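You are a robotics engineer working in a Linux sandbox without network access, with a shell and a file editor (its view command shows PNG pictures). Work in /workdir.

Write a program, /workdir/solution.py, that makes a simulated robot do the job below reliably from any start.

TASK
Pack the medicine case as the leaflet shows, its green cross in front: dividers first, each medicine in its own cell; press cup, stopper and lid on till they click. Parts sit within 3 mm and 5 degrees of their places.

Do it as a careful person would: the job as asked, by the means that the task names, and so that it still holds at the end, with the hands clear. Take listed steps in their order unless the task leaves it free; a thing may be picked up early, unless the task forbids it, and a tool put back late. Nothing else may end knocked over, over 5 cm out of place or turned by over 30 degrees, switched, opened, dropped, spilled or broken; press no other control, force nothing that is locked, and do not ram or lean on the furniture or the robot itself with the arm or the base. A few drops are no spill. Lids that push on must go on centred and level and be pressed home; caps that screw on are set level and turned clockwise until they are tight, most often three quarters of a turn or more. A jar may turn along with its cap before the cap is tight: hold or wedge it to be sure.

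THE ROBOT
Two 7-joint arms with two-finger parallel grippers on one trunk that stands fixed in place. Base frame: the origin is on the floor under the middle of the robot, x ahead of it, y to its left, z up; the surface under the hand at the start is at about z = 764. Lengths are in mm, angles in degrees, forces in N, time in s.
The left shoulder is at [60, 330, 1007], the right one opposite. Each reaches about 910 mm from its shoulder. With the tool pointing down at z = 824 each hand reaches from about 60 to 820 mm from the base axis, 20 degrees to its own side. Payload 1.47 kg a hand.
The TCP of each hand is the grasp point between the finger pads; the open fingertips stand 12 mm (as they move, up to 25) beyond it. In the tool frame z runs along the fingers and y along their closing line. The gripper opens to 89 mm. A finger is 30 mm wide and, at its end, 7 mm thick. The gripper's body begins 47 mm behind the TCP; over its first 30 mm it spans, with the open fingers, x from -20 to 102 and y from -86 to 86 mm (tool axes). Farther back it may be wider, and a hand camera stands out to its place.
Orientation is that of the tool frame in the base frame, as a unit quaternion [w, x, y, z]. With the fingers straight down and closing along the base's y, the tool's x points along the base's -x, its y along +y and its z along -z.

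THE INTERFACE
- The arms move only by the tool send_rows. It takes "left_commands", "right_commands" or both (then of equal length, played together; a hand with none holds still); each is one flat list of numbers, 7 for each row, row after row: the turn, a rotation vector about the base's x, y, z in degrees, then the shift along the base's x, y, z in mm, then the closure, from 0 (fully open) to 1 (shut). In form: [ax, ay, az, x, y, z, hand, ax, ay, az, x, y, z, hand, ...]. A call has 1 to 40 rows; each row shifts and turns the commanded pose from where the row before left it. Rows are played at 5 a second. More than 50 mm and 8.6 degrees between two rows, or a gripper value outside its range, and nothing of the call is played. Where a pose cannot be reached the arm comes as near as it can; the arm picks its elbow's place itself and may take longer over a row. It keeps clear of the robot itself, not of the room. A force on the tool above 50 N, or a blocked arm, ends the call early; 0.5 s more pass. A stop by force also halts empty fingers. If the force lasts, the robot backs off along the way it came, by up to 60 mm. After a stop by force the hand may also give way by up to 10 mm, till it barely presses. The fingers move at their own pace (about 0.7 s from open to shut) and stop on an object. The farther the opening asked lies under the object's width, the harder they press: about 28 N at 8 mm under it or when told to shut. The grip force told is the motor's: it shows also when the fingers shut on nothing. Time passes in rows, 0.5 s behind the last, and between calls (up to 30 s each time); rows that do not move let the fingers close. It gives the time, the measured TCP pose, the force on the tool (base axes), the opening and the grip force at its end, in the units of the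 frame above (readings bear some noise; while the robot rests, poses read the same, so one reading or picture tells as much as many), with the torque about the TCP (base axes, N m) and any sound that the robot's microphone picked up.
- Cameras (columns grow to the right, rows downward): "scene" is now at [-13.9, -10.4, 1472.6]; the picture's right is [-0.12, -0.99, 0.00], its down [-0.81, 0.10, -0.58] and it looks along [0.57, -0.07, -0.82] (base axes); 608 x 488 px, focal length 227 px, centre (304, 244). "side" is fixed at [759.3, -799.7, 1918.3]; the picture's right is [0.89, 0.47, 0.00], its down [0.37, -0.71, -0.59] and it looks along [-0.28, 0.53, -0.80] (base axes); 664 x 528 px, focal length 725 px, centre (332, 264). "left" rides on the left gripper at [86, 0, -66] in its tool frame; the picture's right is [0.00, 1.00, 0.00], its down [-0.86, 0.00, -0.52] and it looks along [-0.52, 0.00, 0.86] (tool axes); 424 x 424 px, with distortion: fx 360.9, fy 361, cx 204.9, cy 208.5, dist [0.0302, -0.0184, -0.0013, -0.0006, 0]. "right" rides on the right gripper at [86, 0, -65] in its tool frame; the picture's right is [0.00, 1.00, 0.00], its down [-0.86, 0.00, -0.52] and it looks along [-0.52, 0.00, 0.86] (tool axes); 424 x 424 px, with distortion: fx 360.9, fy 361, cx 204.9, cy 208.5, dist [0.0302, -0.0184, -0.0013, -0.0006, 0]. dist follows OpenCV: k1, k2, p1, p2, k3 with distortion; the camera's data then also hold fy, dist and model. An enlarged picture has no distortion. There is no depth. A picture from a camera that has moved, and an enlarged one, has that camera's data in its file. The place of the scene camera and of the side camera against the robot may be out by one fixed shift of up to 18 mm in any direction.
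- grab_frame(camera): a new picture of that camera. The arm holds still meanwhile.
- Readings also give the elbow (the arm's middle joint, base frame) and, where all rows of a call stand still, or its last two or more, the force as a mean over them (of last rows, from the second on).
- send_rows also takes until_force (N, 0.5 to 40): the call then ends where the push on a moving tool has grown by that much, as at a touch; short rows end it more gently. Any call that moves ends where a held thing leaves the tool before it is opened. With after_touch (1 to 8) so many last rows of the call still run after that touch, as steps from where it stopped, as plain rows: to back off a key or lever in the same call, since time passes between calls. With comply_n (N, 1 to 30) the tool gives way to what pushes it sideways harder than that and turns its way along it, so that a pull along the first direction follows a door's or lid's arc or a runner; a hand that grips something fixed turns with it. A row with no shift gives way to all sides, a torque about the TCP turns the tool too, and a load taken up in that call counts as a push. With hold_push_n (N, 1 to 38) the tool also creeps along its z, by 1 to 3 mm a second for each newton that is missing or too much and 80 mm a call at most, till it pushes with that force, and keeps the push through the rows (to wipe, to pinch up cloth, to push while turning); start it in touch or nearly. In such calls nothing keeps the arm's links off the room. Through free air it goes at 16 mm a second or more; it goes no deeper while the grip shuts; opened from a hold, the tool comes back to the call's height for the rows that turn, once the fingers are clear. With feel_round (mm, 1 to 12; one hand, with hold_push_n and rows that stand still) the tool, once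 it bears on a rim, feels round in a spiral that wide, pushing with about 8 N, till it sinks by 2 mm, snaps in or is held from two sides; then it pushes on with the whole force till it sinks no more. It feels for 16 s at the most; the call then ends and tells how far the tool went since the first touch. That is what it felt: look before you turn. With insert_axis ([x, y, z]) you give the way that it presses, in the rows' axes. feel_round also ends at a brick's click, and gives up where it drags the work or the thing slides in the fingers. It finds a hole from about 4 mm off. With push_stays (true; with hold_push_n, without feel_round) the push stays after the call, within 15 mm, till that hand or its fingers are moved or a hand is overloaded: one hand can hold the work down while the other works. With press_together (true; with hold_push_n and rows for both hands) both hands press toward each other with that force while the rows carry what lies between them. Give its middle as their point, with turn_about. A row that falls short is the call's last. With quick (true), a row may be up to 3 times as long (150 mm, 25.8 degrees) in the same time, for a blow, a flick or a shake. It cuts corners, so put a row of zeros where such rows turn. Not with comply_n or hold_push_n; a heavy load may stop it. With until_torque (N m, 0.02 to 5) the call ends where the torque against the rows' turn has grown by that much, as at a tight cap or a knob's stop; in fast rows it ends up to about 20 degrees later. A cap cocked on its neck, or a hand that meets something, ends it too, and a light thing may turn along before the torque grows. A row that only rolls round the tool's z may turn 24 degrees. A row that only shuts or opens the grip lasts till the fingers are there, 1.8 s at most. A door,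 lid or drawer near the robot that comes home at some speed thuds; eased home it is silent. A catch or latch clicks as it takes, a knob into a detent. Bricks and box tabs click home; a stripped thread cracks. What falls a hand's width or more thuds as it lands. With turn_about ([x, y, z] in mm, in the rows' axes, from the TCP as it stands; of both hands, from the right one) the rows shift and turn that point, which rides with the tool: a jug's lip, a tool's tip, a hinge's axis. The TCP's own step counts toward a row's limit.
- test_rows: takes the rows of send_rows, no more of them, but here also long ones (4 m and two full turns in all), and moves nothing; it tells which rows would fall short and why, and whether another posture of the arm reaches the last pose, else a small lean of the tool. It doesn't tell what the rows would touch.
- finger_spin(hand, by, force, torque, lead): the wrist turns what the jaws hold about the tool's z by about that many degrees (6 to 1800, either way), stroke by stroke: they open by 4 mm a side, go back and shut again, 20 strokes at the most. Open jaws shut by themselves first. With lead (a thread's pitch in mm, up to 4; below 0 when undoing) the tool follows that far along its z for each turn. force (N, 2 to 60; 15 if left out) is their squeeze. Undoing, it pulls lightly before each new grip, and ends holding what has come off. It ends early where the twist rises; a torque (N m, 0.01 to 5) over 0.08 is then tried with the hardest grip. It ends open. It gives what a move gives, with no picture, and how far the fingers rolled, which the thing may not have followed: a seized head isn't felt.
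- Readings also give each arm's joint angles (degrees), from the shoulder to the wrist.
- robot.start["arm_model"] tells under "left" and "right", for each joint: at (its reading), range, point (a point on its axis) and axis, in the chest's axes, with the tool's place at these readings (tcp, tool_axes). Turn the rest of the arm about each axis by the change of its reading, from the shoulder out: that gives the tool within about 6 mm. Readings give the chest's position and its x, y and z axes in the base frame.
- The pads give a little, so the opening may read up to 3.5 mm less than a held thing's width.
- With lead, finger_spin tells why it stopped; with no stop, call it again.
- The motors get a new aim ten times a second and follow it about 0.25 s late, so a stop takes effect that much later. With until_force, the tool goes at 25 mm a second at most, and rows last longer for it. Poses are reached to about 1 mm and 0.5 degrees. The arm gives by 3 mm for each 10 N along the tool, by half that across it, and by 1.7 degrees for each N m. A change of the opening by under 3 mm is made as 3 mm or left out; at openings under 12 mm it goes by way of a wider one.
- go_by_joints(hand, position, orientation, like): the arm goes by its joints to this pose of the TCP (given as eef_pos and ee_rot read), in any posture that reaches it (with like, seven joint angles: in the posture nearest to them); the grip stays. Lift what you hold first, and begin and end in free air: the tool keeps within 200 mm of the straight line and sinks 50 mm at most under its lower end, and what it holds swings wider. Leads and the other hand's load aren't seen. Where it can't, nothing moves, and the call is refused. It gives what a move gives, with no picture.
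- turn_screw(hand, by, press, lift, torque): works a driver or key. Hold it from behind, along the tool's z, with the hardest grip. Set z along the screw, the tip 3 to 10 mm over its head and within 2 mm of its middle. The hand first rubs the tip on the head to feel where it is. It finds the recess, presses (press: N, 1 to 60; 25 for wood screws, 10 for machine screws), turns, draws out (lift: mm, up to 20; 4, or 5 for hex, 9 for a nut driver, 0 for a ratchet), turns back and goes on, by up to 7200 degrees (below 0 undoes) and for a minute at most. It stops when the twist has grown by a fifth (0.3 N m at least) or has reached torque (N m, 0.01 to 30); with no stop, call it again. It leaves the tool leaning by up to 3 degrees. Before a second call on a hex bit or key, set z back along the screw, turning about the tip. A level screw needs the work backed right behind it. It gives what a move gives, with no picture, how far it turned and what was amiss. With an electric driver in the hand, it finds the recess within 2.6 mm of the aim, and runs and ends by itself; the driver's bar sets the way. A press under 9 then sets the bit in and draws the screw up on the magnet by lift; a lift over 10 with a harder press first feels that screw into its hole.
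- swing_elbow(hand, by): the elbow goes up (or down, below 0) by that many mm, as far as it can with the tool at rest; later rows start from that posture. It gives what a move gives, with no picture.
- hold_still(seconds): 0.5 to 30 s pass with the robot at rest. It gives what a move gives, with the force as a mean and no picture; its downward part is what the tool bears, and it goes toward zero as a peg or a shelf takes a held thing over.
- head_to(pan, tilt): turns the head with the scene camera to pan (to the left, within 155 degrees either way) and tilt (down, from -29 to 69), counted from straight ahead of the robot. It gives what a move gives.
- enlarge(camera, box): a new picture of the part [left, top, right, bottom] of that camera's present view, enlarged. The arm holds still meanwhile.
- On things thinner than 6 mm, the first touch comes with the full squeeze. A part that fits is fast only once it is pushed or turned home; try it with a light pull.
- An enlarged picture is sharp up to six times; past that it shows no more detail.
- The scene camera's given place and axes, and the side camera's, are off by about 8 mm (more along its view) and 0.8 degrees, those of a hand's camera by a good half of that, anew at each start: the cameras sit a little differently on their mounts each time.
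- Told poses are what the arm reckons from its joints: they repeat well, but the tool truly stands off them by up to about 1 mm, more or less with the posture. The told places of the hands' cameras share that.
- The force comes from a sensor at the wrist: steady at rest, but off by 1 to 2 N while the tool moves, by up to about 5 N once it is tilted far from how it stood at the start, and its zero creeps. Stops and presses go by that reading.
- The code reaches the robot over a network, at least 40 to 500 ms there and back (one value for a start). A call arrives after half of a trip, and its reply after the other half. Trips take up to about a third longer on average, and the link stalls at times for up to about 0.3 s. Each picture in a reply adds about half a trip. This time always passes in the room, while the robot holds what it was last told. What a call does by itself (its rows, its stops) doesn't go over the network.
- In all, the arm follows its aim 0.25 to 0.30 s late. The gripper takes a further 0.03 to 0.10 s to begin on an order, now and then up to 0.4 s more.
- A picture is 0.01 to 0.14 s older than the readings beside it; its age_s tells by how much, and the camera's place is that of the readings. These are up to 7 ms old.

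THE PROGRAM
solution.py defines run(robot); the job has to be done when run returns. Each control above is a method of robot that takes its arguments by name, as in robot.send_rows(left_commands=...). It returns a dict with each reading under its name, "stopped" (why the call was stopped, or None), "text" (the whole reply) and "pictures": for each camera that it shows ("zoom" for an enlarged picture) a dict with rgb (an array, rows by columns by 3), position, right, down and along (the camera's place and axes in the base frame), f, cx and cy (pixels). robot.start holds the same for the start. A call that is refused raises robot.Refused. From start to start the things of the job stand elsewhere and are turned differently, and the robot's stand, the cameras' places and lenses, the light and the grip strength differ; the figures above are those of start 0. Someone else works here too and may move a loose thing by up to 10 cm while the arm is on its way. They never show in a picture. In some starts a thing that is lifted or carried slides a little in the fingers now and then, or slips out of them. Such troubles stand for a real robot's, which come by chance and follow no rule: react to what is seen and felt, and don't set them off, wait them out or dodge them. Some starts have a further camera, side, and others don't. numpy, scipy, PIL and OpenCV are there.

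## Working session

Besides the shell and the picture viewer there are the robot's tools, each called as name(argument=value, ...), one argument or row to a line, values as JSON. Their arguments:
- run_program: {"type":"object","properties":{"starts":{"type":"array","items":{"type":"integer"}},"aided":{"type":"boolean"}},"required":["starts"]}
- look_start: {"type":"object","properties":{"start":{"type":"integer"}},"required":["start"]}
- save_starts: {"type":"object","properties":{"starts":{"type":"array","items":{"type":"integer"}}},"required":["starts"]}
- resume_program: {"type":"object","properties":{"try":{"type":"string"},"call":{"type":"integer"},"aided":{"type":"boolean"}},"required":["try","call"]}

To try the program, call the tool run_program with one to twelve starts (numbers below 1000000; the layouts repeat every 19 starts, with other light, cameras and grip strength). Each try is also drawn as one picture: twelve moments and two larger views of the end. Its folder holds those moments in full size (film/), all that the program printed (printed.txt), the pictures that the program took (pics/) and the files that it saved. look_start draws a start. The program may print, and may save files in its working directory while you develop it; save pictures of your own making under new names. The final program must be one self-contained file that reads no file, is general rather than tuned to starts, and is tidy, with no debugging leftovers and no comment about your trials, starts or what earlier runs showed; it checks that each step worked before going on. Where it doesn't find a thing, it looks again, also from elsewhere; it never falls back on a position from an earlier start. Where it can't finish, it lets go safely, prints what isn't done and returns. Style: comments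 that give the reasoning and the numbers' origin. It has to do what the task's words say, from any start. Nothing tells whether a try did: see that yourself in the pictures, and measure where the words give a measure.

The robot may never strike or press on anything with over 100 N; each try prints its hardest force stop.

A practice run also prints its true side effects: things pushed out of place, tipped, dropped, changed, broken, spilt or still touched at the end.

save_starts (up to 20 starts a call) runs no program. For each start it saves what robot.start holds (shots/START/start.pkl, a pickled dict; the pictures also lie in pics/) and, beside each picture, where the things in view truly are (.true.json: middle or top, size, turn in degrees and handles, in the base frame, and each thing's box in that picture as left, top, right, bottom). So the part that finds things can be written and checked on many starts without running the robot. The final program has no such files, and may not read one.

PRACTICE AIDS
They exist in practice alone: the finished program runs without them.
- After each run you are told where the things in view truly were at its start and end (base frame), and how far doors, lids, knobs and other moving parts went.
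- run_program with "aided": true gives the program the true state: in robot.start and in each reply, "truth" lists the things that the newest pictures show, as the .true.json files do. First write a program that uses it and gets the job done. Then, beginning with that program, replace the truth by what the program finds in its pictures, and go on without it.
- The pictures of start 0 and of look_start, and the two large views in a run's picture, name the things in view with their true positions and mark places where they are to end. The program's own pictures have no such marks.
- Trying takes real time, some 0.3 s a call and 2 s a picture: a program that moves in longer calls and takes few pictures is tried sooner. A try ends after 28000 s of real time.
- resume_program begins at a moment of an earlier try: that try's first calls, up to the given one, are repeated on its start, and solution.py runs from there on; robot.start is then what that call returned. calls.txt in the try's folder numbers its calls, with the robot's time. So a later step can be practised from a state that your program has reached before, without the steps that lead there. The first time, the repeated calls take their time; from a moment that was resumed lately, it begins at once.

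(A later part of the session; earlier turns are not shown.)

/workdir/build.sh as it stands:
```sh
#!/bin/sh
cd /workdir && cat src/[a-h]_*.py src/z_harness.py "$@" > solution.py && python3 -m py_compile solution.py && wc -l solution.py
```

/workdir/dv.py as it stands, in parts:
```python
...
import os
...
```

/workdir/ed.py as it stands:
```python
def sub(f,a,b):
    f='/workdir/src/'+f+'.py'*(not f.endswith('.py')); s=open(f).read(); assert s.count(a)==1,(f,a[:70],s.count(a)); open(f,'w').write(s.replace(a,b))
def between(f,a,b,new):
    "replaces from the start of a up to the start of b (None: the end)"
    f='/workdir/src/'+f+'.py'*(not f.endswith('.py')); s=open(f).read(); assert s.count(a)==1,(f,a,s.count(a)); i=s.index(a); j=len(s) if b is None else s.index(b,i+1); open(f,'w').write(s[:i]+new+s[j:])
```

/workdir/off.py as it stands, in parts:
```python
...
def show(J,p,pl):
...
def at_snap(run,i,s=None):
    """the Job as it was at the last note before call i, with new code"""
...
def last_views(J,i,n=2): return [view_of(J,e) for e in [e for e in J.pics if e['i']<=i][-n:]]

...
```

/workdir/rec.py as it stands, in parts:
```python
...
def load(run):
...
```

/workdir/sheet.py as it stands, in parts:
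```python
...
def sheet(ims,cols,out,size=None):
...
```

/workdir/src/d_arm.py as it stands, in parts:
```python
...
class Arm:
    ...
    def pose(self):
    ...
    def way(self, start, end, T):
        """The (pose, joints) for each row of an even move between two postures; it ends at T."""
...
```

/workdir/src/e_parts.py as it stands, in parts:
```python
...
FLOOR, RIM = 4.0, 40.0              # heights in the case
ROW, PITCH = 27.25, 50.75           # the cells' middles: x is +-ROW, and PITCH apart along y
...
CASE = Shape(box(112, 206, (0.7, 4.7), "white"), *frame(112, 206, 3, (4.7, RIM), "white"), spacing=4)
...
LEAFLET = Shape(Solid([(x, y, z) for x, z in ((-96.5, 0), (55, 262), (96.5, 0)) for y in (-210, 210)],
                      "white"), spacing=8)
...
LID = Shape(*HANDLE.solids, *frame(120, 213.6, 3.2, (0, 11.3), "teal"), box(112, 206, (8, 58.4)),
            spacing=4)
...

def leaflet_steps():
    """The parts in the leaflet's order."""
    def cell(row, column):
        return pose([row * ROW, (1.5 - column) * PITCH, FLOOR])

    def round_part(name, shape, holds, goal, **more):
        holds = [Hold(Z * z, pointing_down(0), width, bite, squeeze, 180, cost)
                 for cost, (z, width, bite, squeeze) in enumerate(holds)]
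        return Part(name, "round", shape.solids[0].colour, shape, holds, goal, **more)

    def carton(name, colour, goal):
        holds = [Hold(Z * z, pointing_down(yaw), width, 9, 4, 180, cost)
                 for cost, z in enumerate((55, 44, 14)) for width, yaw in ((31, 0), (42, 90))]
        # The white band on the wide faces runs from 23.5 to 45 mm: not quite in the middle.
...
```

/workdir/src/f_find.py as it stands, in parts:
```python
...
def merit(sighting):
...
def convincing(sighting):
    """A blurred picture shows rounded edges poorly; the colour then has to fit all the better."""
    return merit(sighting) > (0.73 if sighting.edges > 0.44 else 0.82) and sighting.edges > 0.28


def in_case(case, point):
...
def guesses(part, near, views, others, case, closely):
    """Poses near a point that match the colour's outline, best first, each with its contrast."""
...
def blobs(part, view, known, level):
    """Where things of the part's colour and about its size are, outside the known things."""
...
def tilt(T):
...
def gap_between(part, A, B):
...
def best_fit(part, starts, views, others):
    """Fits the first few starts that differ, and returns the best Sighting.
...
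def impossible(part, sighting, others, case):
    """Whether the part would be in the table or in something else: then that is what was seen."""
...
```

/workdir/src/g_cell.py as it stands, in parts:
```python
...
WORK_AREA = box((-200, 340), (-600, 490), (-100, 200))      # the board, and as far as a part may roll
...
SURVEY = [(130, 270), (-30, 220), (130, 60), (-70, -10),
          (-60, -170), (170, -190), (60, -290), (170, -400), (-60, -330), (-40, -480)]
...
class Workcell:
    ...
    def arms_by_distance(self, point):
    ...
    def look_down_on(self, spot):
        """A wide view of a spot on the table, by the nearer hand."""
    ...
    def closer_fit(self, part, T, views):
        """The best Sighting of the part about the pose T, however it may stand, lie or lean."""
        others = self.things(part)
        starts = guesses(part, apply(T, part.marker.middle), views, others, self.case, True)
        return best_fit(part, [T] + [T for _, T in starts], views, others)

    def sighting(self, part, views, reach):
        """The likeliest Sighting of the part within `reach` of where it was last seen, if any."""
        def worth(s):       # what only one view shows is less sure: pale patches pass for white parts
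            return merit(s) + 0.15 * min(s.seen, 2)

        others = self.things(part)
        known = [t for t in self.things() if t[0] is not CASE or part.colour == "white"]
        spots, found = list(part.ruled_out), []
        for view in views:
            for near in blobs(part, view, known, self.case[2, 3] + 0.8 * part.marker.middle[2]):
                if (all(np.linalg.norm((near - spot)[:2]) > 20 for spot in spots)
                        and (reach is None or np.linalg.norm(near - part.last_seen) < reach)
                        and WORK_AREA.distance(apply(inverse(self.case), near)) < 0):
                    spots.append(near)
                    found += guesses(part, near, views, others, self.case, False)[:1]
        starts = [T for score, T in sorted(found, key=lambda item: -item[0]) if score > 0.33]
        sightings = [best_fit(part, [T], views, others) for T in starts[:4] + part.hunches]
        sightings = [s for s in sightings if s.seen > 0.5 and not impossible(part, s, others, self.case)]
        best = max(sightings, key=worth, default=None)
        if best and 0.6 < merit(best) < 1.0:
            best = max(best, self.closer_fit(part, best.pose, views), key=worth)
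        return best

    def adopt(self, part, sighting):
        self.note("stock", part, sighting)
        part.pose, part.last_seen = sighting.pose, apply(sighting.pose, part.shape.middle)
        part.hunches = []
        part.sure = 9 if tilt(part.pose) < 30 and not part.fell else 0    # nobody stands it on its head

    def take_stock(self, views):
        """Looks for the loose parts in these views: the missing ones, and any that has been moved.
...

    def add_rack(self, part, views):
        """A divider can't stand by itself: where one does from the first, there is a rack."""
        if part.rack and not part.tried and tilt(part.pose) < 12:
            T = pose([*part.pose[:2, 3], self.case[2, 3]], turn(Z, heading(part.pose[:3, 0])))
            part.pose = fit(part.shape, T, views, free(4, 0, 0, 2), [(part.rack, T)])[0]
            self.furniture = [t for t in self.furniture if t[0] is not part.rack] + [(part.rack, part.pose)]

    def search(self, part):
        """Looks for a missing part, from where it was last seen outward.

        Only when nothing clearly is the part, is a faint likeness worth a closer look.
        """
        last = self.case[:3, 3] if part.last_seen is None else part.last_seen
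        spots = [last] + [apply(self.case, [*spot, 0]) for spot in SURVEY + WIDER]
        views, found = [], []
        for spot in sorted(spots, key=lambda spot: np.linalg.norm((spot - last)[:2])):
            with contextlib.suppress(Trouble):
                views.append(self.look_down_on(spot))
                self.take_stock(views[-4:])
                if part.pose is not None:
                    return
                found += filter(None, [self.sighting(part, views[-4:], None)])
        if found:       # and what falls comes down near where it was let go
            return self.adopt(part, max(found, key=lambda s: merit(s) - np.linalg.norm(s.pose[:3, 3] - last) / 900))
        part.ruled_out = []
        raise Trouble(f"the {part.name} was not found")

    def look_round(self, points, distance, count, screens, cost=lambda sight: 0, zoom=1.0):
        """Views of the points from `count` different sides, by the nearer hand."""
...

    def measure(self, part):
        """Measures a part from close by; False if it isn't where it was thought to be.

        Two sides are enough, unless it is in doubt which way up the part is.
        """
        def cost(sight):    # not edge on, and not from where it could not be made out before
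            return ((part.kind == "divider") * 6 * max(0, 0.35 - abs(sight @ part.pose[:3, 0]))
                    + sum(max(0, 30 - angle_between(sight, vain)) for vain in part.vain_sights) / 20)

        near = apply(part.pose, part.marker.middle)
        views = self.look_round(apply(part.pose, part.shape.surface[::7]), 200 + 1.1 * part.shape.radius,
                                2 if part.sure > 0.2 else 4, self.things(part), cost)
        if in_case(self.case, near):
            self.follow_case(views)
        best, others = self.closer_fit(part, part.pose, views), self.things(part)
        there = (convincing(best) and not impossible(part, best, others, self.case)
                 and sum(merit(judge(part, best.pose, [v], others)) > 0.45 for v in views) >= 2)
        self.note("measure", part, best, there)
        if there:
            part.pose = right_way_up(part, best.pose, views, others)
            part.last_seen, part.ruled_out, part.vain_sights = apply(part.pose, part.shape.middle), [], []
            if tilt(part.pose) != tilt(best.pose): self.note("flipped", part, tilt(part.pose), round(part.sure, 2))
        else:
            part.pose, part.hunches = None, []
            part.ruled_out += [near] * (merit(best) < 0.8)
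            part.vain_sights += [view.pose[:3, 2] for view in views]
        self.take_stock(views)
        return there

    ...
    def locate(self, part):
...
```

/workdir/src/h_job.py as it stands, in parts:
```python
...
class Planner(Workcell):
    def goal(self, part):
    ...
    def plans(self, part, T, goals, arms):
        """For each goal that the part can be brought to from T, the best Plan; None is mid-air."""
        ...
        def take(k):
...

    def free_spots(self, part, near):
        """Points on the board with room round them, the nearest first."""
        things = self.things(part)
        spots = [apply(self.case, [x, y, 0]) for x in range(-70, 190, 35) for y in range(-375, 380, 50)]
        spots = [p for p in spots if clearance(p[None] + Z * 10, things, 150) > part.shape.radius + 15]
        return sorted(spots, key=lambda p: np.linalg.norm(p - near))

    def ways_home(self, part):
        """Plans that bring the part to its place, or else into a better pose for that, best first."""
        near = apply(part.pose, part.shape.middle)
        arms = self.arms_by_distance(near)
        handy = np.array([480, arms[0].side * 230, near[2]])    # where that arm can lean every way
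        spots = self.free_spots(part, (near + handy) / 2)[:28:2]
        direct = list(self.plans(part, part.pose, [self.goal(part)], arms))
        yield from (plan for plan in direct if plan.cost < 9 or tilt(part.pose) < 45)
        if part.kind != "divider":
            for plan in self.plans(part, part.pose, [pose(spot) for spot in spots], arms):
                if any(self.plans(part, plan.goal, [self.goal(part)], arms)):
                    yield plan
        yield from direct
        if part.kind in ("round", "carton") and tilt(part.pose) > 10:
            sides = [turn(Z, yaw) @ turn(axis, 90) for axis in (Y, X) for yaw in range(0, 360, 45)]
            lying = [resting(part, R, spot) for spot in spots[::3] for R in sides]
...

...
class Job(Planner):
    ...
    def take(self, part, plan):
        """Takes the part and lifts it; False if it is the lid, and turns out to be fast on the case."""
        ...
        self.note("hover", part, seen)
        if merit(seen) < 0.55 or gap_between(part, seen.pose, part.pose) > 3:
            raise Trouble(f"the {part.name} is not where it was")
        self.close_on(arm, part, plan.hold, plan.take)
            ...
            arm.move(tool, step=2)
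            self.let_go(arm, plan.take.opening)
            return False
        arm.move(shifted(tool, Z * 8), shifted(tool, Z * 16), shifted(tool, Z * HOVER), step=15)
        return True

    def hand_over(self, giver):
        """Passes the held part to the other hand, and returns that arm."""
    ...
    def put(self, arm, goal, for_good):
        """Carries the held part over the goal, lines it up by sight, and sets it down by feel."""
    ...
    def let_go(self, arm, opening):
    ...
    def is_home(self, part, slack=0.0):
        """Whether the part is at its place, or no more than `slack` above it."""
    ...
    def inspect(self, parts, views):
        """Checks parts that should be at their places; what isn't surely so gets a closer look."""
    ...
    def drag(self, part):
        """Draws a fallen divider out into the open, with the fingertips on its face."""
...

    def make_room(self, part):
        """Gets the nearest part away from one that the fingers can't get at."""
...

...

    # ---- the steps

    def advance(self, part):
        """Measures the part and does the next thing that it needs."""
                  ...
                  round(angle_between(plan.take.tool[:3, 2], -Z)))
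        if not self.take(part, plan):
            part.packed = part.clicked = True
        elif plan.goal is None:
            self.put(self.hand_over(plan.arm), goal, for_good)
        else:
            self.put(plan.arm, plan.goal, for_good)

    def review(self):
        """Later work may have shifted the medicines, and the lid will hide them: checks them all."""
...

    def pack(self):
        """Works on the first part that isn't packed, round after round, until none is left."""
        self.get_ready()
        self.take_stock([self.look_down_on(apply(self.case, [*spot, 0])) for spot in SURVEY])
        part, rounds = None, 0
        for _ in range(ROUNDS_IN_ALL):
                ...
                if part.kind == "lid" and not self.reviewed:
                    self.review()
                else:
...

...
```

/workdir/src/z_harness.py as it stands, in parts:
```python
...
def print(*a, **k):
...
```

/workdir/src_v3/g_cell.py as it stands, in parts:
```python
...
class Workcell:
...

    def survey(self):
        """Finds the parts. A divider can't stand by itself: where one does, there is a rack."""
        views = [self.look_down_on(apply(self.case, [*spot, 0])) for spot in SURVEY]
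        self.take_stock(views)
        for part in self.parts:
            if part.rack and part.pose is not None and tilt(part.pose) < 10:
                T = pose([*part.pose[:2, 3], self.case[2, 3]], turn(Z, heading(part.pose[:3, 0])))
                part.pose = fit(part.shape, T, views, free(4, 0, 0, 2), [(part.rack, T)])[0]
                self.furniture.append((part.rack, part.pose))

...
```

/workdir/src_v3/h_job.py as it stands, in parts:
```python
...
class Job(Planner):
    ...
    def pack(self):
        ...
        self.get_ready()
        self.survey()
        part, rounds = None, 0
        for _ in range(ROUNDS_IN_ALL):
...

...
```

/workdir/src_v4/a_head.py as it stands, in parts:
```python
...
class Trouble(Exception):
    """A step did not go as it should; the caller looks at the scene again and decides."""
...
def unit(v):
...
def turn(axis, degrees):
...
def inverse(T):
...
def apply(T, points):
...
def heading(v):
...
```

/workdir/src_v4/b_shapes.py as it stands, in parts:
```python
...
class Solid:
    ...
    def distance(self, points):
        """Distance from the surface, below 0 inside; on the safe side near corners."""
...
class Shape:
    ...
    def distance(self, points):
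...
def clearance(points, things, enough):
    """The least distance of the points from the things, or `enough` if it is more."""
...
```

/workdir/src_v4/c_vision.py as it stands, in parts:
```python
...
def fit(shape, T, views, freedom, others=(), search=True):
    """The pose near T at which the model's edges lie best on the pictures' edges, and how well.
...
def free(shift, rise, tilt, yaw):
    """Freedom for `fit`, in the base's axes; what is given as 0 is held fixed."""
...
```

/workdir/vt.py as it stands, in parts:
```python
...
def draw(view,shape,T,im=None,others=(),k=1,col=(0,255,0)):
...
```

```bash
cd /workdir; rm -rf src_v5; cp -r src src_v5; cat > /tmp/e1.py <<'E'
exec(open('/workdir/ed.py').read())
sub('f_find','(0.73 if sighting.edges > 0.44 else 0.82)','(0.73 if sighting.edges > 0.44 else 0.86)')
between('g_cell','''        others = self.things(part)
        known = [t for t''','    def adopt(self','''        def possible(s):
            middle = apply(s.pose, part.marker.middle)
            return (s.seen > 0.5 and not impossible(part, s, others, self.case)
                    and all(np.linalg.norm(middle - spot) > 15 for spot in part.ruled_out))

        others = self.things(part)
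        known = [t for t in self.things() if t[0] is not CASE or part.colour == "white"]
        spots, found = list(part.ruled_out), []
        for view in views:
            for near in blobs(part, view, known, self.case[2, 3] + 0.8 * part.marker.middle[2]):
                if (all(np.linalg.norm((near - spot)[:2]) > 20 for spot in spots)
                        and (reach is None or np.linalg.norm(near - part.last_seen) < reach)
                        and WORK_AREA.distance(apply(inverse(self.case), near)) < 0):
                    spots.append(near)
                    found += guesses(part, near, views, others, self.case, False)[:1]
        starts = [T for score, T in sorted(found, key=lambda item: -item[0]) if score > 0.33]
        sightings = [best_fit(part, [T], views, others) for T in starts[:4] + part.hunches]
        best = max(filter(possible, sightings), key=worth, default=None)
        if best and 0.6 < merit(best) < 1.0:
            best = max(filter(possible, [best, self.closer_fit(part, best.pose, views)]), key=worth)
        return best

''')
sub('g_cell','''        if found:       # and what falls''','''        if part.colour == "white" and part.fell:    # on the white case it makes no blob
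            views = self.look_into_case()
            for T in [self.case @ cell(row, column) for row in (-1, 1) for column in range(4)]:
                seen = self.closer_fit(part, T, views)
                found += [seen] * self.possible(part, seen)
        if found:       # and what falls''')
between('g_cell','        def possible(s):','''        others = self.things(part)
        known''','')
sub('g_cell','''    def sighting(self, part, views, reach):''','''    def possible(self, part, sighting):
        """Whether enough of the part would show, in a place where it can be."""
        middle = apply(sighting.pose, part.marker.middle)
        return (sighting.seen > 0.5 and not impossible(part, sighting, self.things(part), self.case)
                and all(np.linalg.norm(middle - spot) > 15 for spot in part.ruled_out))

    def sighting(self, part, views, reach):''')
sub('g_cell','''        best = max(filter(possible, sightings), key=worth, default=None)
        if best and 0.6 < merit(best) < 1.0:
            best = max(filter(possible, [best, self.closer_fit(part, best.pose, views)]), key=worth)
        return best
''','''        best = max((s for s in sightings if self.possible(part, s)), key=worth, default=None)
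        if best and 0.6 < merit(best) < 1.0:
            closer = self.closer_fit(part, best.pose, views)
            if worth(closer) > worth(best) and self.possible(part, closer):
                return closer
        return best
''')
sub('g_cell','''            part.ruled_out += [near] * (merit(best) < 0.8)
''','''            if merit(best) < 0.8 or part.vain_sights:      # a near miss gets one more chance
                part.ruled_out.append(near)
''')
sub('g_cell','''    def measure(self, part):''','''    def look_into_case(self):
        return self.look_round(apply(self.case, CASE.points + Z * 30), 340, 3, (), zoom=1.25)

    def measure(self, part):''')
sub('e_parts','''def leaflet_steps():
    """The parts in the leaflet's order."""
    def cell(row, column):
        return pose([row * ROW, (1.5 - column) * PITCH, FLOOR])

''','''def cell(row, column):
    """The middle of a cell's floor: row 1 is the back row, -1 the front; column 0 is on the left."""
    return pose([row * ROW, (1.5 - column) * PITCH, FLOOR])


def leaflet_steps():
    """The parts in the leaflet's order."""
''')
# hover
sub('h_job','''        if merit(seen) < 0.55 or gap_between(part, seen.pose, part.pose) > 3:
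''','''        before, now = apply(part.pose, part.shape.middle), apply(seen.pose, part.shape.middle)
        across = np.cross(now - before, unit(before - view.eye))    # one view tells little of depth
        if merit(seen) < 0.55 or np.linalg.norm(across) > 3.5:
''')
# free spots
between('h_job','    def free_spots','    def ways_home','''    def free_spots(self, part, near):
        """Points on the board with room for the part, the nearest first."""
        def roomy(spot):
            if part.kind == "lid":      # it is long, and always set down the same way round
                return clearance(spot + LID.surface, things, 21) > 20
            return clearance(spot[None] + Z * 10, things, 150) > part.shape.radius + 15

        things = self.things(part)
        spots = [apply(self.case, [x, y, 0]) for x in range(-70, 190, 35) for y in range(-375, 380, 50)]
        return sorted(filter(roomy, spots), key=lambda spot: np.linalg.norm(spot - near))

''')
between('h_job','    def make_room','    # ---- the steps','''    def move_away(self, part, point):
        """Sets the part down on a free spot well away from the point; False if there is no way."""
        self.locate(part)
        spots = [pose(spot) for spot in self.free_spots(part, part.last_seen)
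                 if np.linalg.norm(spot - point) > 150]
        plan = next(self.plans(part, part.pose, spots[:14], self.arms_by_distance(part.last_seen)), None)
        if plan and self.take(part, plan):
            self.put(plan.arm, plan.goal, for_good=False)
        return plan is not None

    def make_room(self, part):
        """Gets the nearest part away from one that the fingers can't get at."""
        def gap(other):
            return clearance(apply(other.pose, other.shape.surface), [part.thing], 60)

        in_the_case = in_case(self.case, part.last_seen)
        near = [p for p in self.parts if p is not part and p.pose is not None and gap(p) < 60
                and (in_the_case or not p.packed)]
        if part.kind == "divider":
            for other in near:      # the short ones are alike, so another of them may go first
                if other.shape is part.shape and not other.packed and tilt(other.pose) < 10:
                    return self.advance(other)
            if not in_the_case:
                return self.drag(part)
        movable = sorted((p for p in near if p.kind != "divider"), key=gap)
        if not any(self.move_away(other, part.last_seen) for other in movable[:3]):
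            raise Trouble(f"there is no way to take the {part.name}")

''')
sub('h_job','''            self.let_go(arm, plan.take.opening)
            return False
''','''            self.let_go(arm, plan.take.opening)
            part.packed = part.clicked = True
            return False
''')
sub('h_job','''        if not self.take(part, plan):
            part.packed = part.clicked = True
        elif plan.goal is None:
            self.put(self.hand_over(plan.arm), goal, for_good)
        else:
            self.put(plan.arm, plan.goal, for_good)
''','''        if not self.take(part, plan):
            return
        if plan.goal is None:
            self.put(self.hand_over(plan.arm), goal, for_good)
        else:
            self.put(plan.arm, plan.goal, for_good)
''')
between('h_job','    def review(self)','    def pack(self)','''    def review(self, lid):
        """Later work may have shifted the medicines, and the lid will hide them: checks them all.

        If the lid has fallen onto them, it comes off first.
        """
        if lid.fell:
            self.locate(lid)
        if not lid.fell or clearance(apply(lid.pose, LID.surface), self.things(lid)[:1], 9) > 5:
            medicines = [p for p in self.parts if p.kind != "divider" and not p.clicks]
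            self.inspect(medicines, self.look_into_case())
        elif self.move_away(lid, self.case[:3, 3]):
            return
        self.reviewed = True

''')
sub('h_job','self.review()','self.review(part)')
E
python3 /tmp/e1.py; grep -n "def review" -A16 src/h_job.py; sed -n '/CHAOS lid/,$p' runs/019_start78/log.txt | cut -c1-150 | head -30; for r in runs/019*; do grep -A3 "CHAOS lid" $r/log.txt | cut -c1-130; done
```

```text
568:    def review(self, lid):
569-        """Later work may have shifted the medicines, and the lid will hide them: checks them all.
570-
571-        If the lid has fallen onto them, it comes off first.
572-        """
573-        if lid.fell:
574-            self.locate(lid)
575-        if not lid.fell or clearance(apply(lid.pose, LID.surface), self.things(lid)[:1], 9) > 5:
576-            medicines = [p for p in self.parts if p.kind != "divider" and not p.clicks]
577-            self.inspect(medicines, self.look_into_case())
578-        elif self.move_away(lid, self.case[:3, 3]):
579-            return
580-        self.reviewed = True
581-
582-    def pack(self):
583-        """Works on the first part that isn't packed, round after round, until none is left."""
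584-        self.get_ready()
c701 t1141 CHAOS lid 0.8 [ 11.9  -0.1 182.1]
>> lid: dropped on purpose
c709 t1150 stock lid at [595.5 -89.6 817.9] tilt 20.2 e0.67 c0.85 s2.5
c720 t1172 measure lid at [595.8 -89.6 819.8] tilt 20.4 e0.57 c0.81 s3.3 True
c725 t1185 measure lid at [596.  -90.1 819.4] tilt 20.1 e0.62 c0.82 s1.7 True
c725 t1185 off lid [29.7  0.9 11.7] 20.1
c725 t1185 off lid [29.7  0.9 11.7] 20.1
c725 t1185 plan lid right 2.9 79 True False 1
c728 t1194 hover lid at [595.4 -89.8 818.9] tilt 20.1 e0.48 c0.72 s0.8
c731 t1199 closed lid False 80.1 27.4 [-0.   0.5  0.  -0.  -0.1 -0. ]
c731 t1199 off lid [29.7  0.9 11.7] 20.1
c737 t1207 held lid at [582.6 -91.4 870.8] tilt 0.6 e0.54 c0.81 s1.4 [ 0.4 -0.3  4.8  0.2  0.7  0.1]
c740 t1215 held lid at [580.5 -90.8 815. ] tilt 0.3 e0.60 c0.78 s1.1 [-0.5  0.2  0.5  0.1  0.1  0. ]
c742 t1219 down lid 1.5 [-0.2 -0.4  1.5] [-0.3 -0.4  1.5  0.2 -0.1  0. ]
c743 t1220 press  4.1 0.3 [ 0.1 -0.1  0.   0.1 -0.  -0.1] [-1.  -0.7] 0
c744 t1222 press  7.3 0.2 [ 0.3 -0.1  0.   0.1 -0.   0. ] [-2.3 -1.4] 0
c745 t1223 press  13.6 -0.0 [ 0.8  0.4  0.  -0.1 -0.1  0.1] [-3.3 -2.4] 0
c746 t1225 press  18.2 -0.2 [ 0.7  0.6  0.  -0.1 -0.6  0.1] [-2.4 -3.3] 0
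c747 t1226 press  22.6 -0.6 [ 0.7  0.9  0.  -0.2 -0.4  0.2] [ 0.  -2.4] 0
  [c748 heard] snap
c748 t1227 press  23.6 -1.8 [ 0.5  0.6  0.  -0.7  0.  -0. ] [ 1.5 -2. ] 1
c753 t1232 inspect lid at [581.1 -90.4 803.7] tilt 0.0 e0.60 c0.80 s1.6
c753 t1232 off lid [-0.2 -0.5  0.5] 0.1
>> The case is packed and shut.
>> wall 2787 s, cpu 268 s, 757 calls, 211 pictures
c701 t1141 CHAOS lid 0.8 [ 11.9  -0.1 182.1]
>> lid: dropped on purpose
c709 t1150 stock lid at [595.5 -89.6 817.9] tilt 20.2 e0.67 c0.85 s2.5
c720 t1172 measure lid at [595.8 -89.6 819.8] tilt 20.4 e0.57 c0.81 s3.3 True
c665 t1163 CHAOS lid 1.0 [ -0.4  -0.2 196.8]
>> lid: dropped on purpose
c670 t1169 stock lid at [479.6 -39.5 804.2] tilt 0.0 e0.81 c0.72 s0.6
c679 t1187 measure lid at [479.6 -39.1 805.4] tilt 0.0 e0.62 c0.82 s3.3 True
c741 t1236 CHAOS lid 1.0 [ -0.    2.3 197. ]
>> lid: dropped on purpose
c746 t1241 stock lid at [579.9 109.4 804. ] tilt 0.0 e0.77 c0.73 s0.6
c759 t1257 measure lid at [580.  109.4 805. ] tilt 0.0 e0.66 c0.83 s3.0 True
```

```bash
cd /workdir; cat > /tmp/e2.py <<'E'
exec(open('/workdir/ed.py').read())
between('h_job','    def review(self, lid)','    def pack(self)','''    def review(self, lid):
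        """Later work may have shifted the medicines, and the lid will hide them: checks them all.

        A lid that has fallen onto them comes off first; one that fell into place has missed them.
        """
        medicines = [p for p in self.parts if p.kind != "divider" and not p.clicks]
        filled_case = [(CASE, self.case)] + [p.thing for p in medicines]
        if lid.fell:
            self.locate(lid)
        if not lid.fell or clearance(apply(lid.pose, LID.surface), filled_case, 9) > 5:
            self.inspect(medicines, self.look_into_case())
        elif not self.is_home(lid, slack=5) and self.move_away(lid, self.case[:3, 3]):
            return
        self.reviewed = True

''')
E
python3 /tmp/e2.py; ./build.sh; cat > t63.py <<'E'
exec(open('off.py').read())
np.set_printoptions(precision=1,suppress=True,linewidth=200)
run='runs/019_start91'; d=load(run)
s=[s for s in d['snaps'] if s['i']<=347][-1]
J=at_snap(d,354,s); p=J.P['gauze']
for a in J.arms: a.held=None
p.pose=None; p.fell=True; O=J.things(p)
V=last_views(J,358,3); t0=time.time()
for T in [J.case @ cell(row, column) for row in (-1, 1) for column in range(4)]:
    f=J.closer_fit(p,T,V); print(apply(f.pose,p.shape.middle),'%.0f e%.2f c%.2f s%.1f'%(tilt(f.pose),*f[1:]),'%.2f'%merit(f),J.possible(p,f))
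print(time.time()-t0)
for e in [e for e in J.pics if 354<=e['i']<=660]:
    f=J.sighting(p,last_views(J,e['i'],min(4,sum(354<=q['i']<=e['i'] for q in J.pics))),None)
    if f: print(e['i'],apply(f.pose,p.shape.middle),'%.0f e%.2f c%.2f s%.1f'%(tilt(f.pose),*f[1:]),'%.2f'%merit(f))
# lid spots
J=at_snap('runs/019_start78',725); lid=J.P['lid']; t0=time.time()
sp=[pose(q) for q in J.free_spots(lid,lid.last_seen) if np.linalg.norm(q-J.case[:3,3])>150]; print(len(sp),[ (T[:3,3]-J.case[:3,3]).round() for T in sp[:4]])
pl=next(J.plans(lid,lid.pose,sp[:14],J.arms_by_distance(lid.last_seen)),None); print(show(J,lid,pl),pl.goal[:3,3]-J.case[:3,3],time.time()-t0)
E
OMP_NUM_THREADS=1 python3 t63.py
```

```text
2270 solution.py
[605.5 137.8 798. ] 22 e0.35 c0.66 s2.4 0.81 False
[589.5  90.9 810.2] 10 e0.49 c0.72 s2.7 0.99 True
[607.2  35.  801.2] 158 e0.28 c0.70 s2.7 0.77 True
[608.  -15.2 801.8] 156 e0.31 c0.65 s2.3 0.77 True
[658.3 137.6 803.5] 17 e0.32 c0.60 s2.5 0.74 True
[661.1  81.8 804.7] 19 e0.30 c0.64 s2.7 0.75 True
[635.5  39.8 805.3] 145 e0.26 c0.47 s1.4 0.59 False
[636.1 -28.2 799.8] 66 e0.26 c0.57 s0.9 0.66 False
12.992199182510376
358 [440.6 156.8 784. ] 99 e0.28 c0.36 s1.4 0.53
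364 [440.8 156.7 785.2] 93 e0.28 c0.42 s1.7 0.58
369 [441.6 156.4 786.9] 93 e0.26 c0.42 s1.7 0.55
374 [886.7 -80.9 794.8] 94 e0.35 c0.59 s1.9 0.77
376 [871.2 -46.8 849.7] 90 e0.26 c0.28 s2.7 0.45
381 [871.2 -46.8 849.7] 90 e0.26 c0.28 s2.7 0.45
386 [ 893.4 -120.8  809.2] 75 e0.32 c0.44 s1.5 0.63
390 [887.2 -83.7 793.7] 90 e0.30 c0.44 s1.9 0.61
417 [ 796.2 -454.1  793.5] 43 e0.46 c0.31 s1.0 0.67
419 [ 796.6 -466.3  789.6] 88 e0.35 c0.33 s1.8 0.59
424 [ 895.6 -131.8  773.8] 96 e0.47 c0.71 s1.0 0.97
430 [ 895.4 -132.9  774.2] 94 e0.45 c0.70 s1.1 0.93
433 [ 895.4 -132.9  775.3] 91 e0.37 c0.67 s1.2 0.84
435 [886.9 -84.8 792.6] 93 e0.26 c0.43 s3.7 0.56
444 [888.4 -73.9 853.5] 90 e0.28 c0.21 s3.8 0.43
448 [ 796.6 -468.3  786.3] 89 e0.33 c0.35 s1.7 0.58
453 [908.1 -66.9 864.3] 127 e0.40 c0.56 s1.4 0.79
464 [888.  -87.3 792.3] 91 e0.27 c0.52 s2.7 0.64
487 [894.6 -53.9 847.1] 0 e0.26 c0.12 s3.4 0.34
492 [889.7 -57.2 836.6] 12 e0.28 c0.21 s3.2 0.42
494 [908.2 -67.4 863.1] 54 e0.30 c0.58 s1.5 0.70
499 [885.7 -88.3 795.9] 99 e0.35 c0.59 s2.0 0.76
504 [ 887.9 -134.1  817.9] 72 e0.44 c0.46 s1.5 0.76
524 [ 796.8 -466.6  789.2] 87 e0.30 c0.33 s1.1 0.53
529 [ 895.4 -132.2  774.5] 96 e0.43 c0.70 s1.0 0.92
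536 [ 795.9 -457.6  788.4] 87 e0.54 c0.31 s1.1 0.76
541 [ 886.1 -115.   794. ] 90 e0.28 c0.54 s3.4 0.66
543 [ 888.2 -102.8  791.3] 92 e0.28 c0.48 s3.4 0.61
550 [ 895.1 -132.4  778.3] 92 e0.38 c0.66 s1.7 0.84
572 [ 895.6 -132.3  773.9] 97 e0.46 c0.72 s1.2 0.97
578 [ 796.7 -466.7  789.5] 87 e0.33 c0.38 s1.7 0.60
580 [ 796.8 -456.6  787.2] 82 e0.53 c0.35 s1.0 0.77
584 [ 894.6 -131.   779. ] 89 e0.32 c0.64 s1.8 0.77
589 [ 894.6 -132.8  779.2] 92 e0.34 c0.70 s1.9 0.83
595 [ 796.2 -464.4  778.9] 86 e0.45 c0.25 s1.3 0.63
600 [ 895.7 -132.2  773.2] 96 e0.43 c0.69 s0.9 0.92
607 [ 889.  -111.7  788.7] 109 e0.35 c0.66 s2.4 0.81
615 [ 888.4 -111.5  790. ] 110 e0.31 c0.60 s3.2 0.73
619 [885.  -41.3 874.7] 0 e0.23 c0.33 s1.8 0.46
632 [ 796.2 -457.8  786.6] 87 e0.53 c0.30 s1.0 0.74
637 [ 796.2 -457.8  786.6] 87 e0.53 c0.31 s1.0 0.74
642 [ 894.6 -132.9  776.4] 97 e0.48 c0.69 s0.8 0.96
645 [888.4 -84.1 791. ] 83 e0.30 c0.58 s1.7 0.70
649 [886.8 -81.8 793.1] 85 e0.26 c0.53 s2.7 0.63
36 [array([140.,  75.,  -0.]), array([140., -75.,  -0.]), array([175.,  25.,  -0.]), array([175., -25.,  -0.])]
stand right cost 3.1 w79 z78 lean 1 [140.   75.   -0.2] 0.4996802806854248
```

```bash
cd /workdir; cat > t64.py <<'E'
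exec(open('off.py').read())
np.set_printoptions(precision=1,suppress=True,linewidth=200)
run='runs/019_start91'; d=load(run)
s=[s for s in d['snaps'] if s['i']<=347][-1]
J=at_snap(d,354,s); p=J.P['gauze']
for a in J.arms: a.held=None
p.pose=None; p.fell=True; O=J.things(p); L=J.furniture[0][1]; print(L[:3,3],heading(L[:3,0]),tilt(L))
print([t for e in J.pics for t in e['truth'] or [] if 'leaf' in t['name']][:1])
V=last_views(J,424,4); f=J.sighting(p,V,None); pts=apply(f.pose,p.shape.surface); dd=LEAFLET.distance(apply(inverse(L),pts)); print(np.percentile(dd,[0,10,25,50,75]),LEAFLET.distance(apply(inverse(L),apply(f.pose,p.shape.middle))))
ims=[]
for v in [V[-1],last_views(J,430,1)[0],last_views(J,438,1)[0]]:
    im=draw(v,p.shape,f.pose,k=1); im=draw(v,LEAFLET,L,im=im,col=(255,0,0)); ims.append(cv2.resize(im,(600,600)))
sheet(ims,3,'v/a.png')
E
OMP_NUM_THREADS=1 python3 t64.py
```

```text
[984.4  45.6 767.6] -0.18595823594371363 0.2975126405529119
[{'name': 'medicine leaflet', 'centre': [984.0, 42.0, 897.0], 'size': [420.0, 193.0, 265.0], 'yaw': -93.0, 'tilt': 0, 'foot_top_z': [764.0, 1029.0]}]
[-14.3  -6.4  -1.    6.5  10.7] -3.6065735258549125
```

View /workdir/v/a.png

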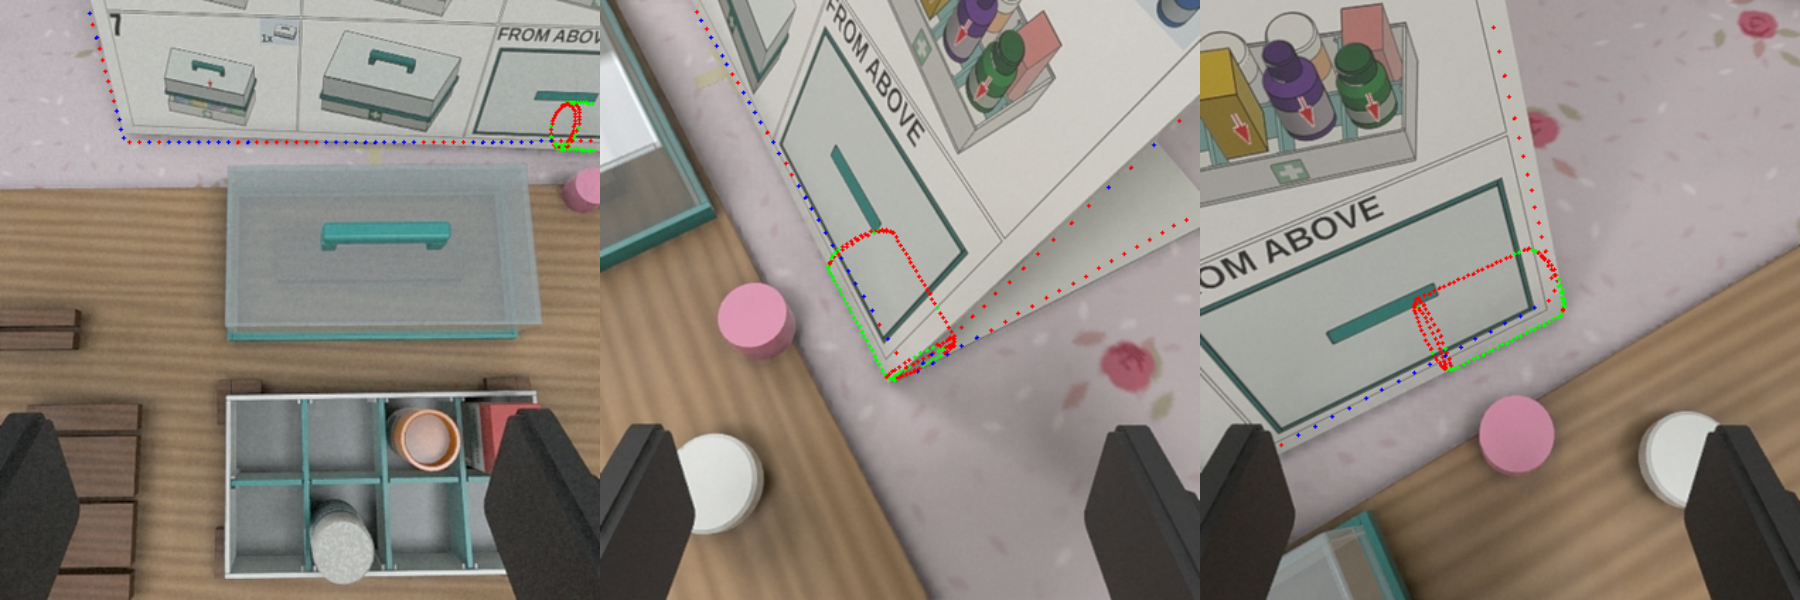

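```bash
cd /workdir; cat > t65.py <<'E'
exec(open('off.py').read())
np.set_printoptions(precision=1,suppress=True,linewidth=200)
for run in sorted(sum([glob.glob('runs/%s*'%a) for a in sys.argv[1:]],[])):
    d=load(run); s=[s for s in d['snaps'] if s['tag'].startswith('stock')][0]; J=at_snap(d,s['i'],s); L=J.furniture[0][1]
    t=[t for e in J.pics for t in e['truth'] or [] if 'leaf' in t['name']][0]
    def err(L): return '%s %.1f'%(L[:3,3]-[*t['centre'][:2],764],heading(L[:3,0])-t['yaw']-90)
    V=last_views(J,s['i'],10); t0=time.time()
    L0=pose([*L[:2,3],J.table],turn(Z,heading(L[:3,0])))
    F=[fit(LEAFLET,L0@pose(R=turn(Z,a)),V,free(8,0,0,2)) for a in (-3,0,3)]; T,e=max(F,key=lambda f:f[1])
    T1,e1=fit(LEAFLET,L0,V,free(10,0,0,4))
    print(run[-8:],'yaw',t['yaw']+90,'head',err(L),'| hands',err(T),'%.2f'%e,'| one',err(T1),'%.2f'%e1,'%.1f s'%(time.time()-t0),flush=True)
    del d,J,V
E
(OMP_NUM_THREADS=1 python3 t65.py 018 > /tmp/a.txt &  OMP_NUM_THREADS=1 python3 t65.py 019 > /tmp/b.txt; wait); cat /tmp/a.txt /tmp/b.txt
```

```text
_start77 yaw 3.0 head [-1.  -0.   1.4] -0.3 | hands [ 2.5 -0.6 -0.6] 0.5 0.61 | one [ 2.4 -0.1 -0.6] 0.5 0.61 0.4 s
start102 yaw 1.0 head [ 8.   4.6 -4.7] 1.3 | hands [ 4.2  1.1 -0. ] -0.2 0.62 | one [ 4.1  1.2 -0. ] -0.2 0.60 0.4 s
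start107 yaw -2.0 head [ 4.3  0.8 -2.8] -0.2 | hands [2.6 2.6 0.2] -0.5 0.51 | one [2.4 0.  0.2] -0.6 0.48 0.4 s
start111 yaw -7.0 head [ 9.6 -3.8 -2.4] -0.4 | hands [ 3.5 -2.1  0.6] 0.3 0.63 | one [ 3.5 -2.3  0.6] 0.3 0.64 0.4 s
_start78 yaw 2.0 head [ 8.2 -1.9 -3.1] -0.9 | hands [ 4.3 -1.8 -0.4] 0.2 0.62 | one [ 4.3 -1.7 -0.4] 0.2 0.62 0.4 s
_start80 yaw 4.0 head [ 0.8 -1.3  1. ] -0.1 | hands [ 3.7 -0.4 -0.5] 0.3 0.58 | one [ 3.7 -0.4 -0.5] 0.3 0.58 0.4 s
_start84 yaw 0.0 head [6.  1.1 3.7] -0.5 | hands [ 3.8  1.4 -0.3] 0.3 0.64 | one [ 3.8  1.6 -0.3] 0.3 0.63 0.4 s
_start87 yaw 0.0 head [ 9.8  0.3 -8.1] 0.5 | hands [ 3.4  0.9 -1.5] -0.0 0.63 | one [ 3.4  0.9 -1.5] -0.0 0.63 0.4 s
_start89 yaw 5.0 head [ 0.8 -0.3 -6.1] 0.3 | hands [ 4.2 -0.2 -0.7] -0.3 0.61 | one [ 4.1  0.8 -0.7] -0.2 0.60 0.4 s
_start91 yaw -3.0 head [0.4 3.6 3.6] 2.8 | hands [ 1.9  1.3 -0.2] 0.2 0.63 | one [ 1.9  1.1 -0.2] 0.2 0.61 0.4 s
_start94 yaw 8.0 head [-0.7  1.1 -1.7] -0.4 | hands [ 3.9 -0.1 -0.5] -0.5 0.66 | one [ 3.9 -0.1 -0.5] -0.5 0.65 0.4 s
_start96 yaw 3.0 head [-0.5 -1.  -2.5] 0.8 | hands [ 2.3 -1.2 -1.4] 0.5 0.51 | one [ 2.3 -1.3 -1.4] 0.5 0.51 0.4 s
_start98 yaw 0.0 head [-3.5  0.8  2.4] -0.8 | hands [ 2.7 -0.8 -0.2] 0.1 0.63 | one [ 2.7 -0.7 -0.2] 0.1 0.61 0.4 sTraceback (most recent call last):
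  File "/workdir/t65.py", line 5, in <module>
    t=[t for e in J.pics for t in e['truth'] or [] if 'leaf' in t['name']][0]
      ~~~~~~~~~~~~~~~~~~~~~~~~~~~~~~~~~~~~~~~~~~~~~~~~~~~~~~~~~~~~~~~~~~~~^^^
IndexError: list index out of range
```

```bash
cd /workdir; cat > /tmp/e3.py <<'E'
exec(open('/workdir/ed.py').read())
sub('g_cell','''    def add_rack(self, part, views):''','''    def survey(self):
        """Looks over the whole board. The hands also see the leaflet better than the head does."""
        views = [self.look_down_on(apply(self.case, [*spot, 0])) for spot in SURVEY]
        T = self.furniture[0][1]
        T = pose([*T[:2, 3], self.table], turn(Z, heading(T[:3, 0])))
        self.furniture = [(LEAFLET, fit(LEAFLET, T, views, free(10, 0, 0, 4))[0])]
        self.take_stock(views)

    def add_rack(self, part, views):''')
sub('h_job','''        self.take_stock([self.look_down_on(apply(self.case, [*spot, 0])) for spot in SURVEY])
''','''        self.survey()
''')
E
python3 /tmp/e3.py; cat > t63.py <<'E'
exec(open('off.py').read())
np.set_printoptions(precision=1,suppress=True,linewidth=200)
run='runs/019_start91'; d=load(run)
s=[s for s in d['snaps'] if s['i']<=347][-1]; s0=[s for s in d['snaps'] if s['tag'].startswith('stock')][0]
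J=at_snap(d,354,s); p=J.P['gauze']
L=J.furniture[0][1]; J.furniture[0]=(LEAFLET,fit(LEAFLET,pose([*L[:2,3],J.table],turn(Z,heading(L[:3,0]))),last_views(J,s0['i'],10),free(10,0,0,4))[0])
for a in J.arms: a.held=None
p.pose=None; p.fell=True; O=J.things(p)
for e in [e for e in J.pics if 354<=e['i']<=660]:
    f=J.sighting(p,last_views(J,e['i'],min(4,sum(354<=q['i']<=e['i'] for q in J.pics))),None)
    if f: print(e['i'],apply(f.pose,p.shape.middle),'%.0f e%.2f c%.2f s%.1f'%(tilt(f.pose),*f[1:]),'%.2f'%merit(f))
E
OMP_NUM_THREADS=1 python3 t63.py
```

```text
358 [440.6 156.8 784. ] 99 e0.28 c0.36 s1.4 0.53
364 [440.8 156.7 785.2] 93 e0.28 c0.42 s1.7 0.58
369 [441.6 156.4 786.9] 93 e0.26 c0.42 s1.7 0.55
386 [ 818.9 -472.5  785.2] 90 e0.21 c0.28 s1.0 0.40
390 [ 818.9 -472.5  785.2] 90 e0.21 c0.28 s1.0 0.40
417 [ 796.2 -454.1  793.5] 43 e0.46 c0.31 s1.0 0.67
419 [ 796.6 -466.3  789.6] 88 e0.35 c0.33 s1.8 0.59
424 [ 796.6 -466.3  789.6] 88 e0.35 c0.34 s1.8 0.59
430 [ 796.6 -466.3  789.6] 88 e0.35 c0.35 s1.7 0.59
433 [ 796.  -470.4  781.7] 92 e0.37 c0.34 s0.7 0.61
446 [ 796.3 -470.2  783.3] 90 e0.37 c0.40 s0.7 0.65
448 [ 796.6 -468.3  786.3] 89 e0.33 c0.35 s1.7 0.58
453 [ 796.6 -468.3  786.3] 89 e0.33 c0.36 s1.7 0.58
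459 [ 796.6 -468.3  786.3] 89 e0.33 c0.36 s1.7 0.59
464 [ 796.2 -455.8  788.6] 86 e0.57 c0.29 s1.0 0.77
469 [930.4 264.7 780.9] 87 e0.28 c0.19 s0.8 0.41
477 [900.3  63.6 825.4] 90 e0.26 c0.39 s2.9 0.54
482 [892.9  68.9 844.1] 90 e0.21 c0.33 s1.8 0.44
487 [890.   65.8 856.8] 94 e0.23 c0.21 s2.4 0.38
492 [ 808.5 -474.4  784.2] 90 e0.26 c0.44 s0.5 0.57
494 [ 796.9 -469.4  794.2] 83 e0.24 c0.27 s1.5 0.43
499 [ 795.4 -461.2  807.2] 86 e0.29 c0.29 s1.4 0.50
504 [ 795.4 -461.2  807.2] 86 e0.29 c0.29 s1.4 0.50
524 [ 796.8 -466.6  789.2] 87 e0.30 c0.33 s1.1 0.53
529 [ 796.8 -466.6  789.2] 87 e0.30 c0.34 s1.1 0.54
536 [ 795.9 -457.6  788.4] 87 e0.54 c0.31 s1.1 0.76
541 [ 797.3 -459.8  780.9] 97 e0.47 c0.35 s1.0 0.72
570 [ 796.9 -470.7  782. ] 89 e0.38 c0.37 s0.7 0.65
572 [ 796.6 -466.5  789.9] 88 e0.32 c0.38 s1.7 0.58
575 [ 796.6 -466.5  789.9] 88 e0.32 c0.38 s1.7 0.59
578 [ 796.7 -466.7  789.5] 87 e0.33 c0.38 s1.7 0.60
580 [ 796.8 -456.6  787.2] 82 e0.53 c0.35 s1.0 0.77
584 [ 965.5 -180.7  868.5] 0 e0.15 c0.48 s1.7 0.49
595 [ 796.2 -464.4  778.9] 86 e0.45 c0.25 s1.3 0.63
600 [ 796.2 -464.4  778.9] 86 e0.45 c0.26 s1.3 0.63
607 [ 795.6 -458.6  786.3] 87 e0.54 c0.26 s1.1 0.72
615 [ 796.7 -460.4  780.1] 84 e0.52 c0.30 s1.0 0.72
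632 [ 796.2 -457.8  786.6] 87 e0.53 c0.30 s1.0 0.74
637 [ 796.2 -457.8  786.6] 87 e0.53 c0.31 s1.0 0.74
642 [ 796.2 -457.8  786.6] 87 e0.53 c0.32 s1.0 0.75
645 [ 797.3 -458.8  783.2] 82 e0.55 c0.34 s1.0 0.78
```

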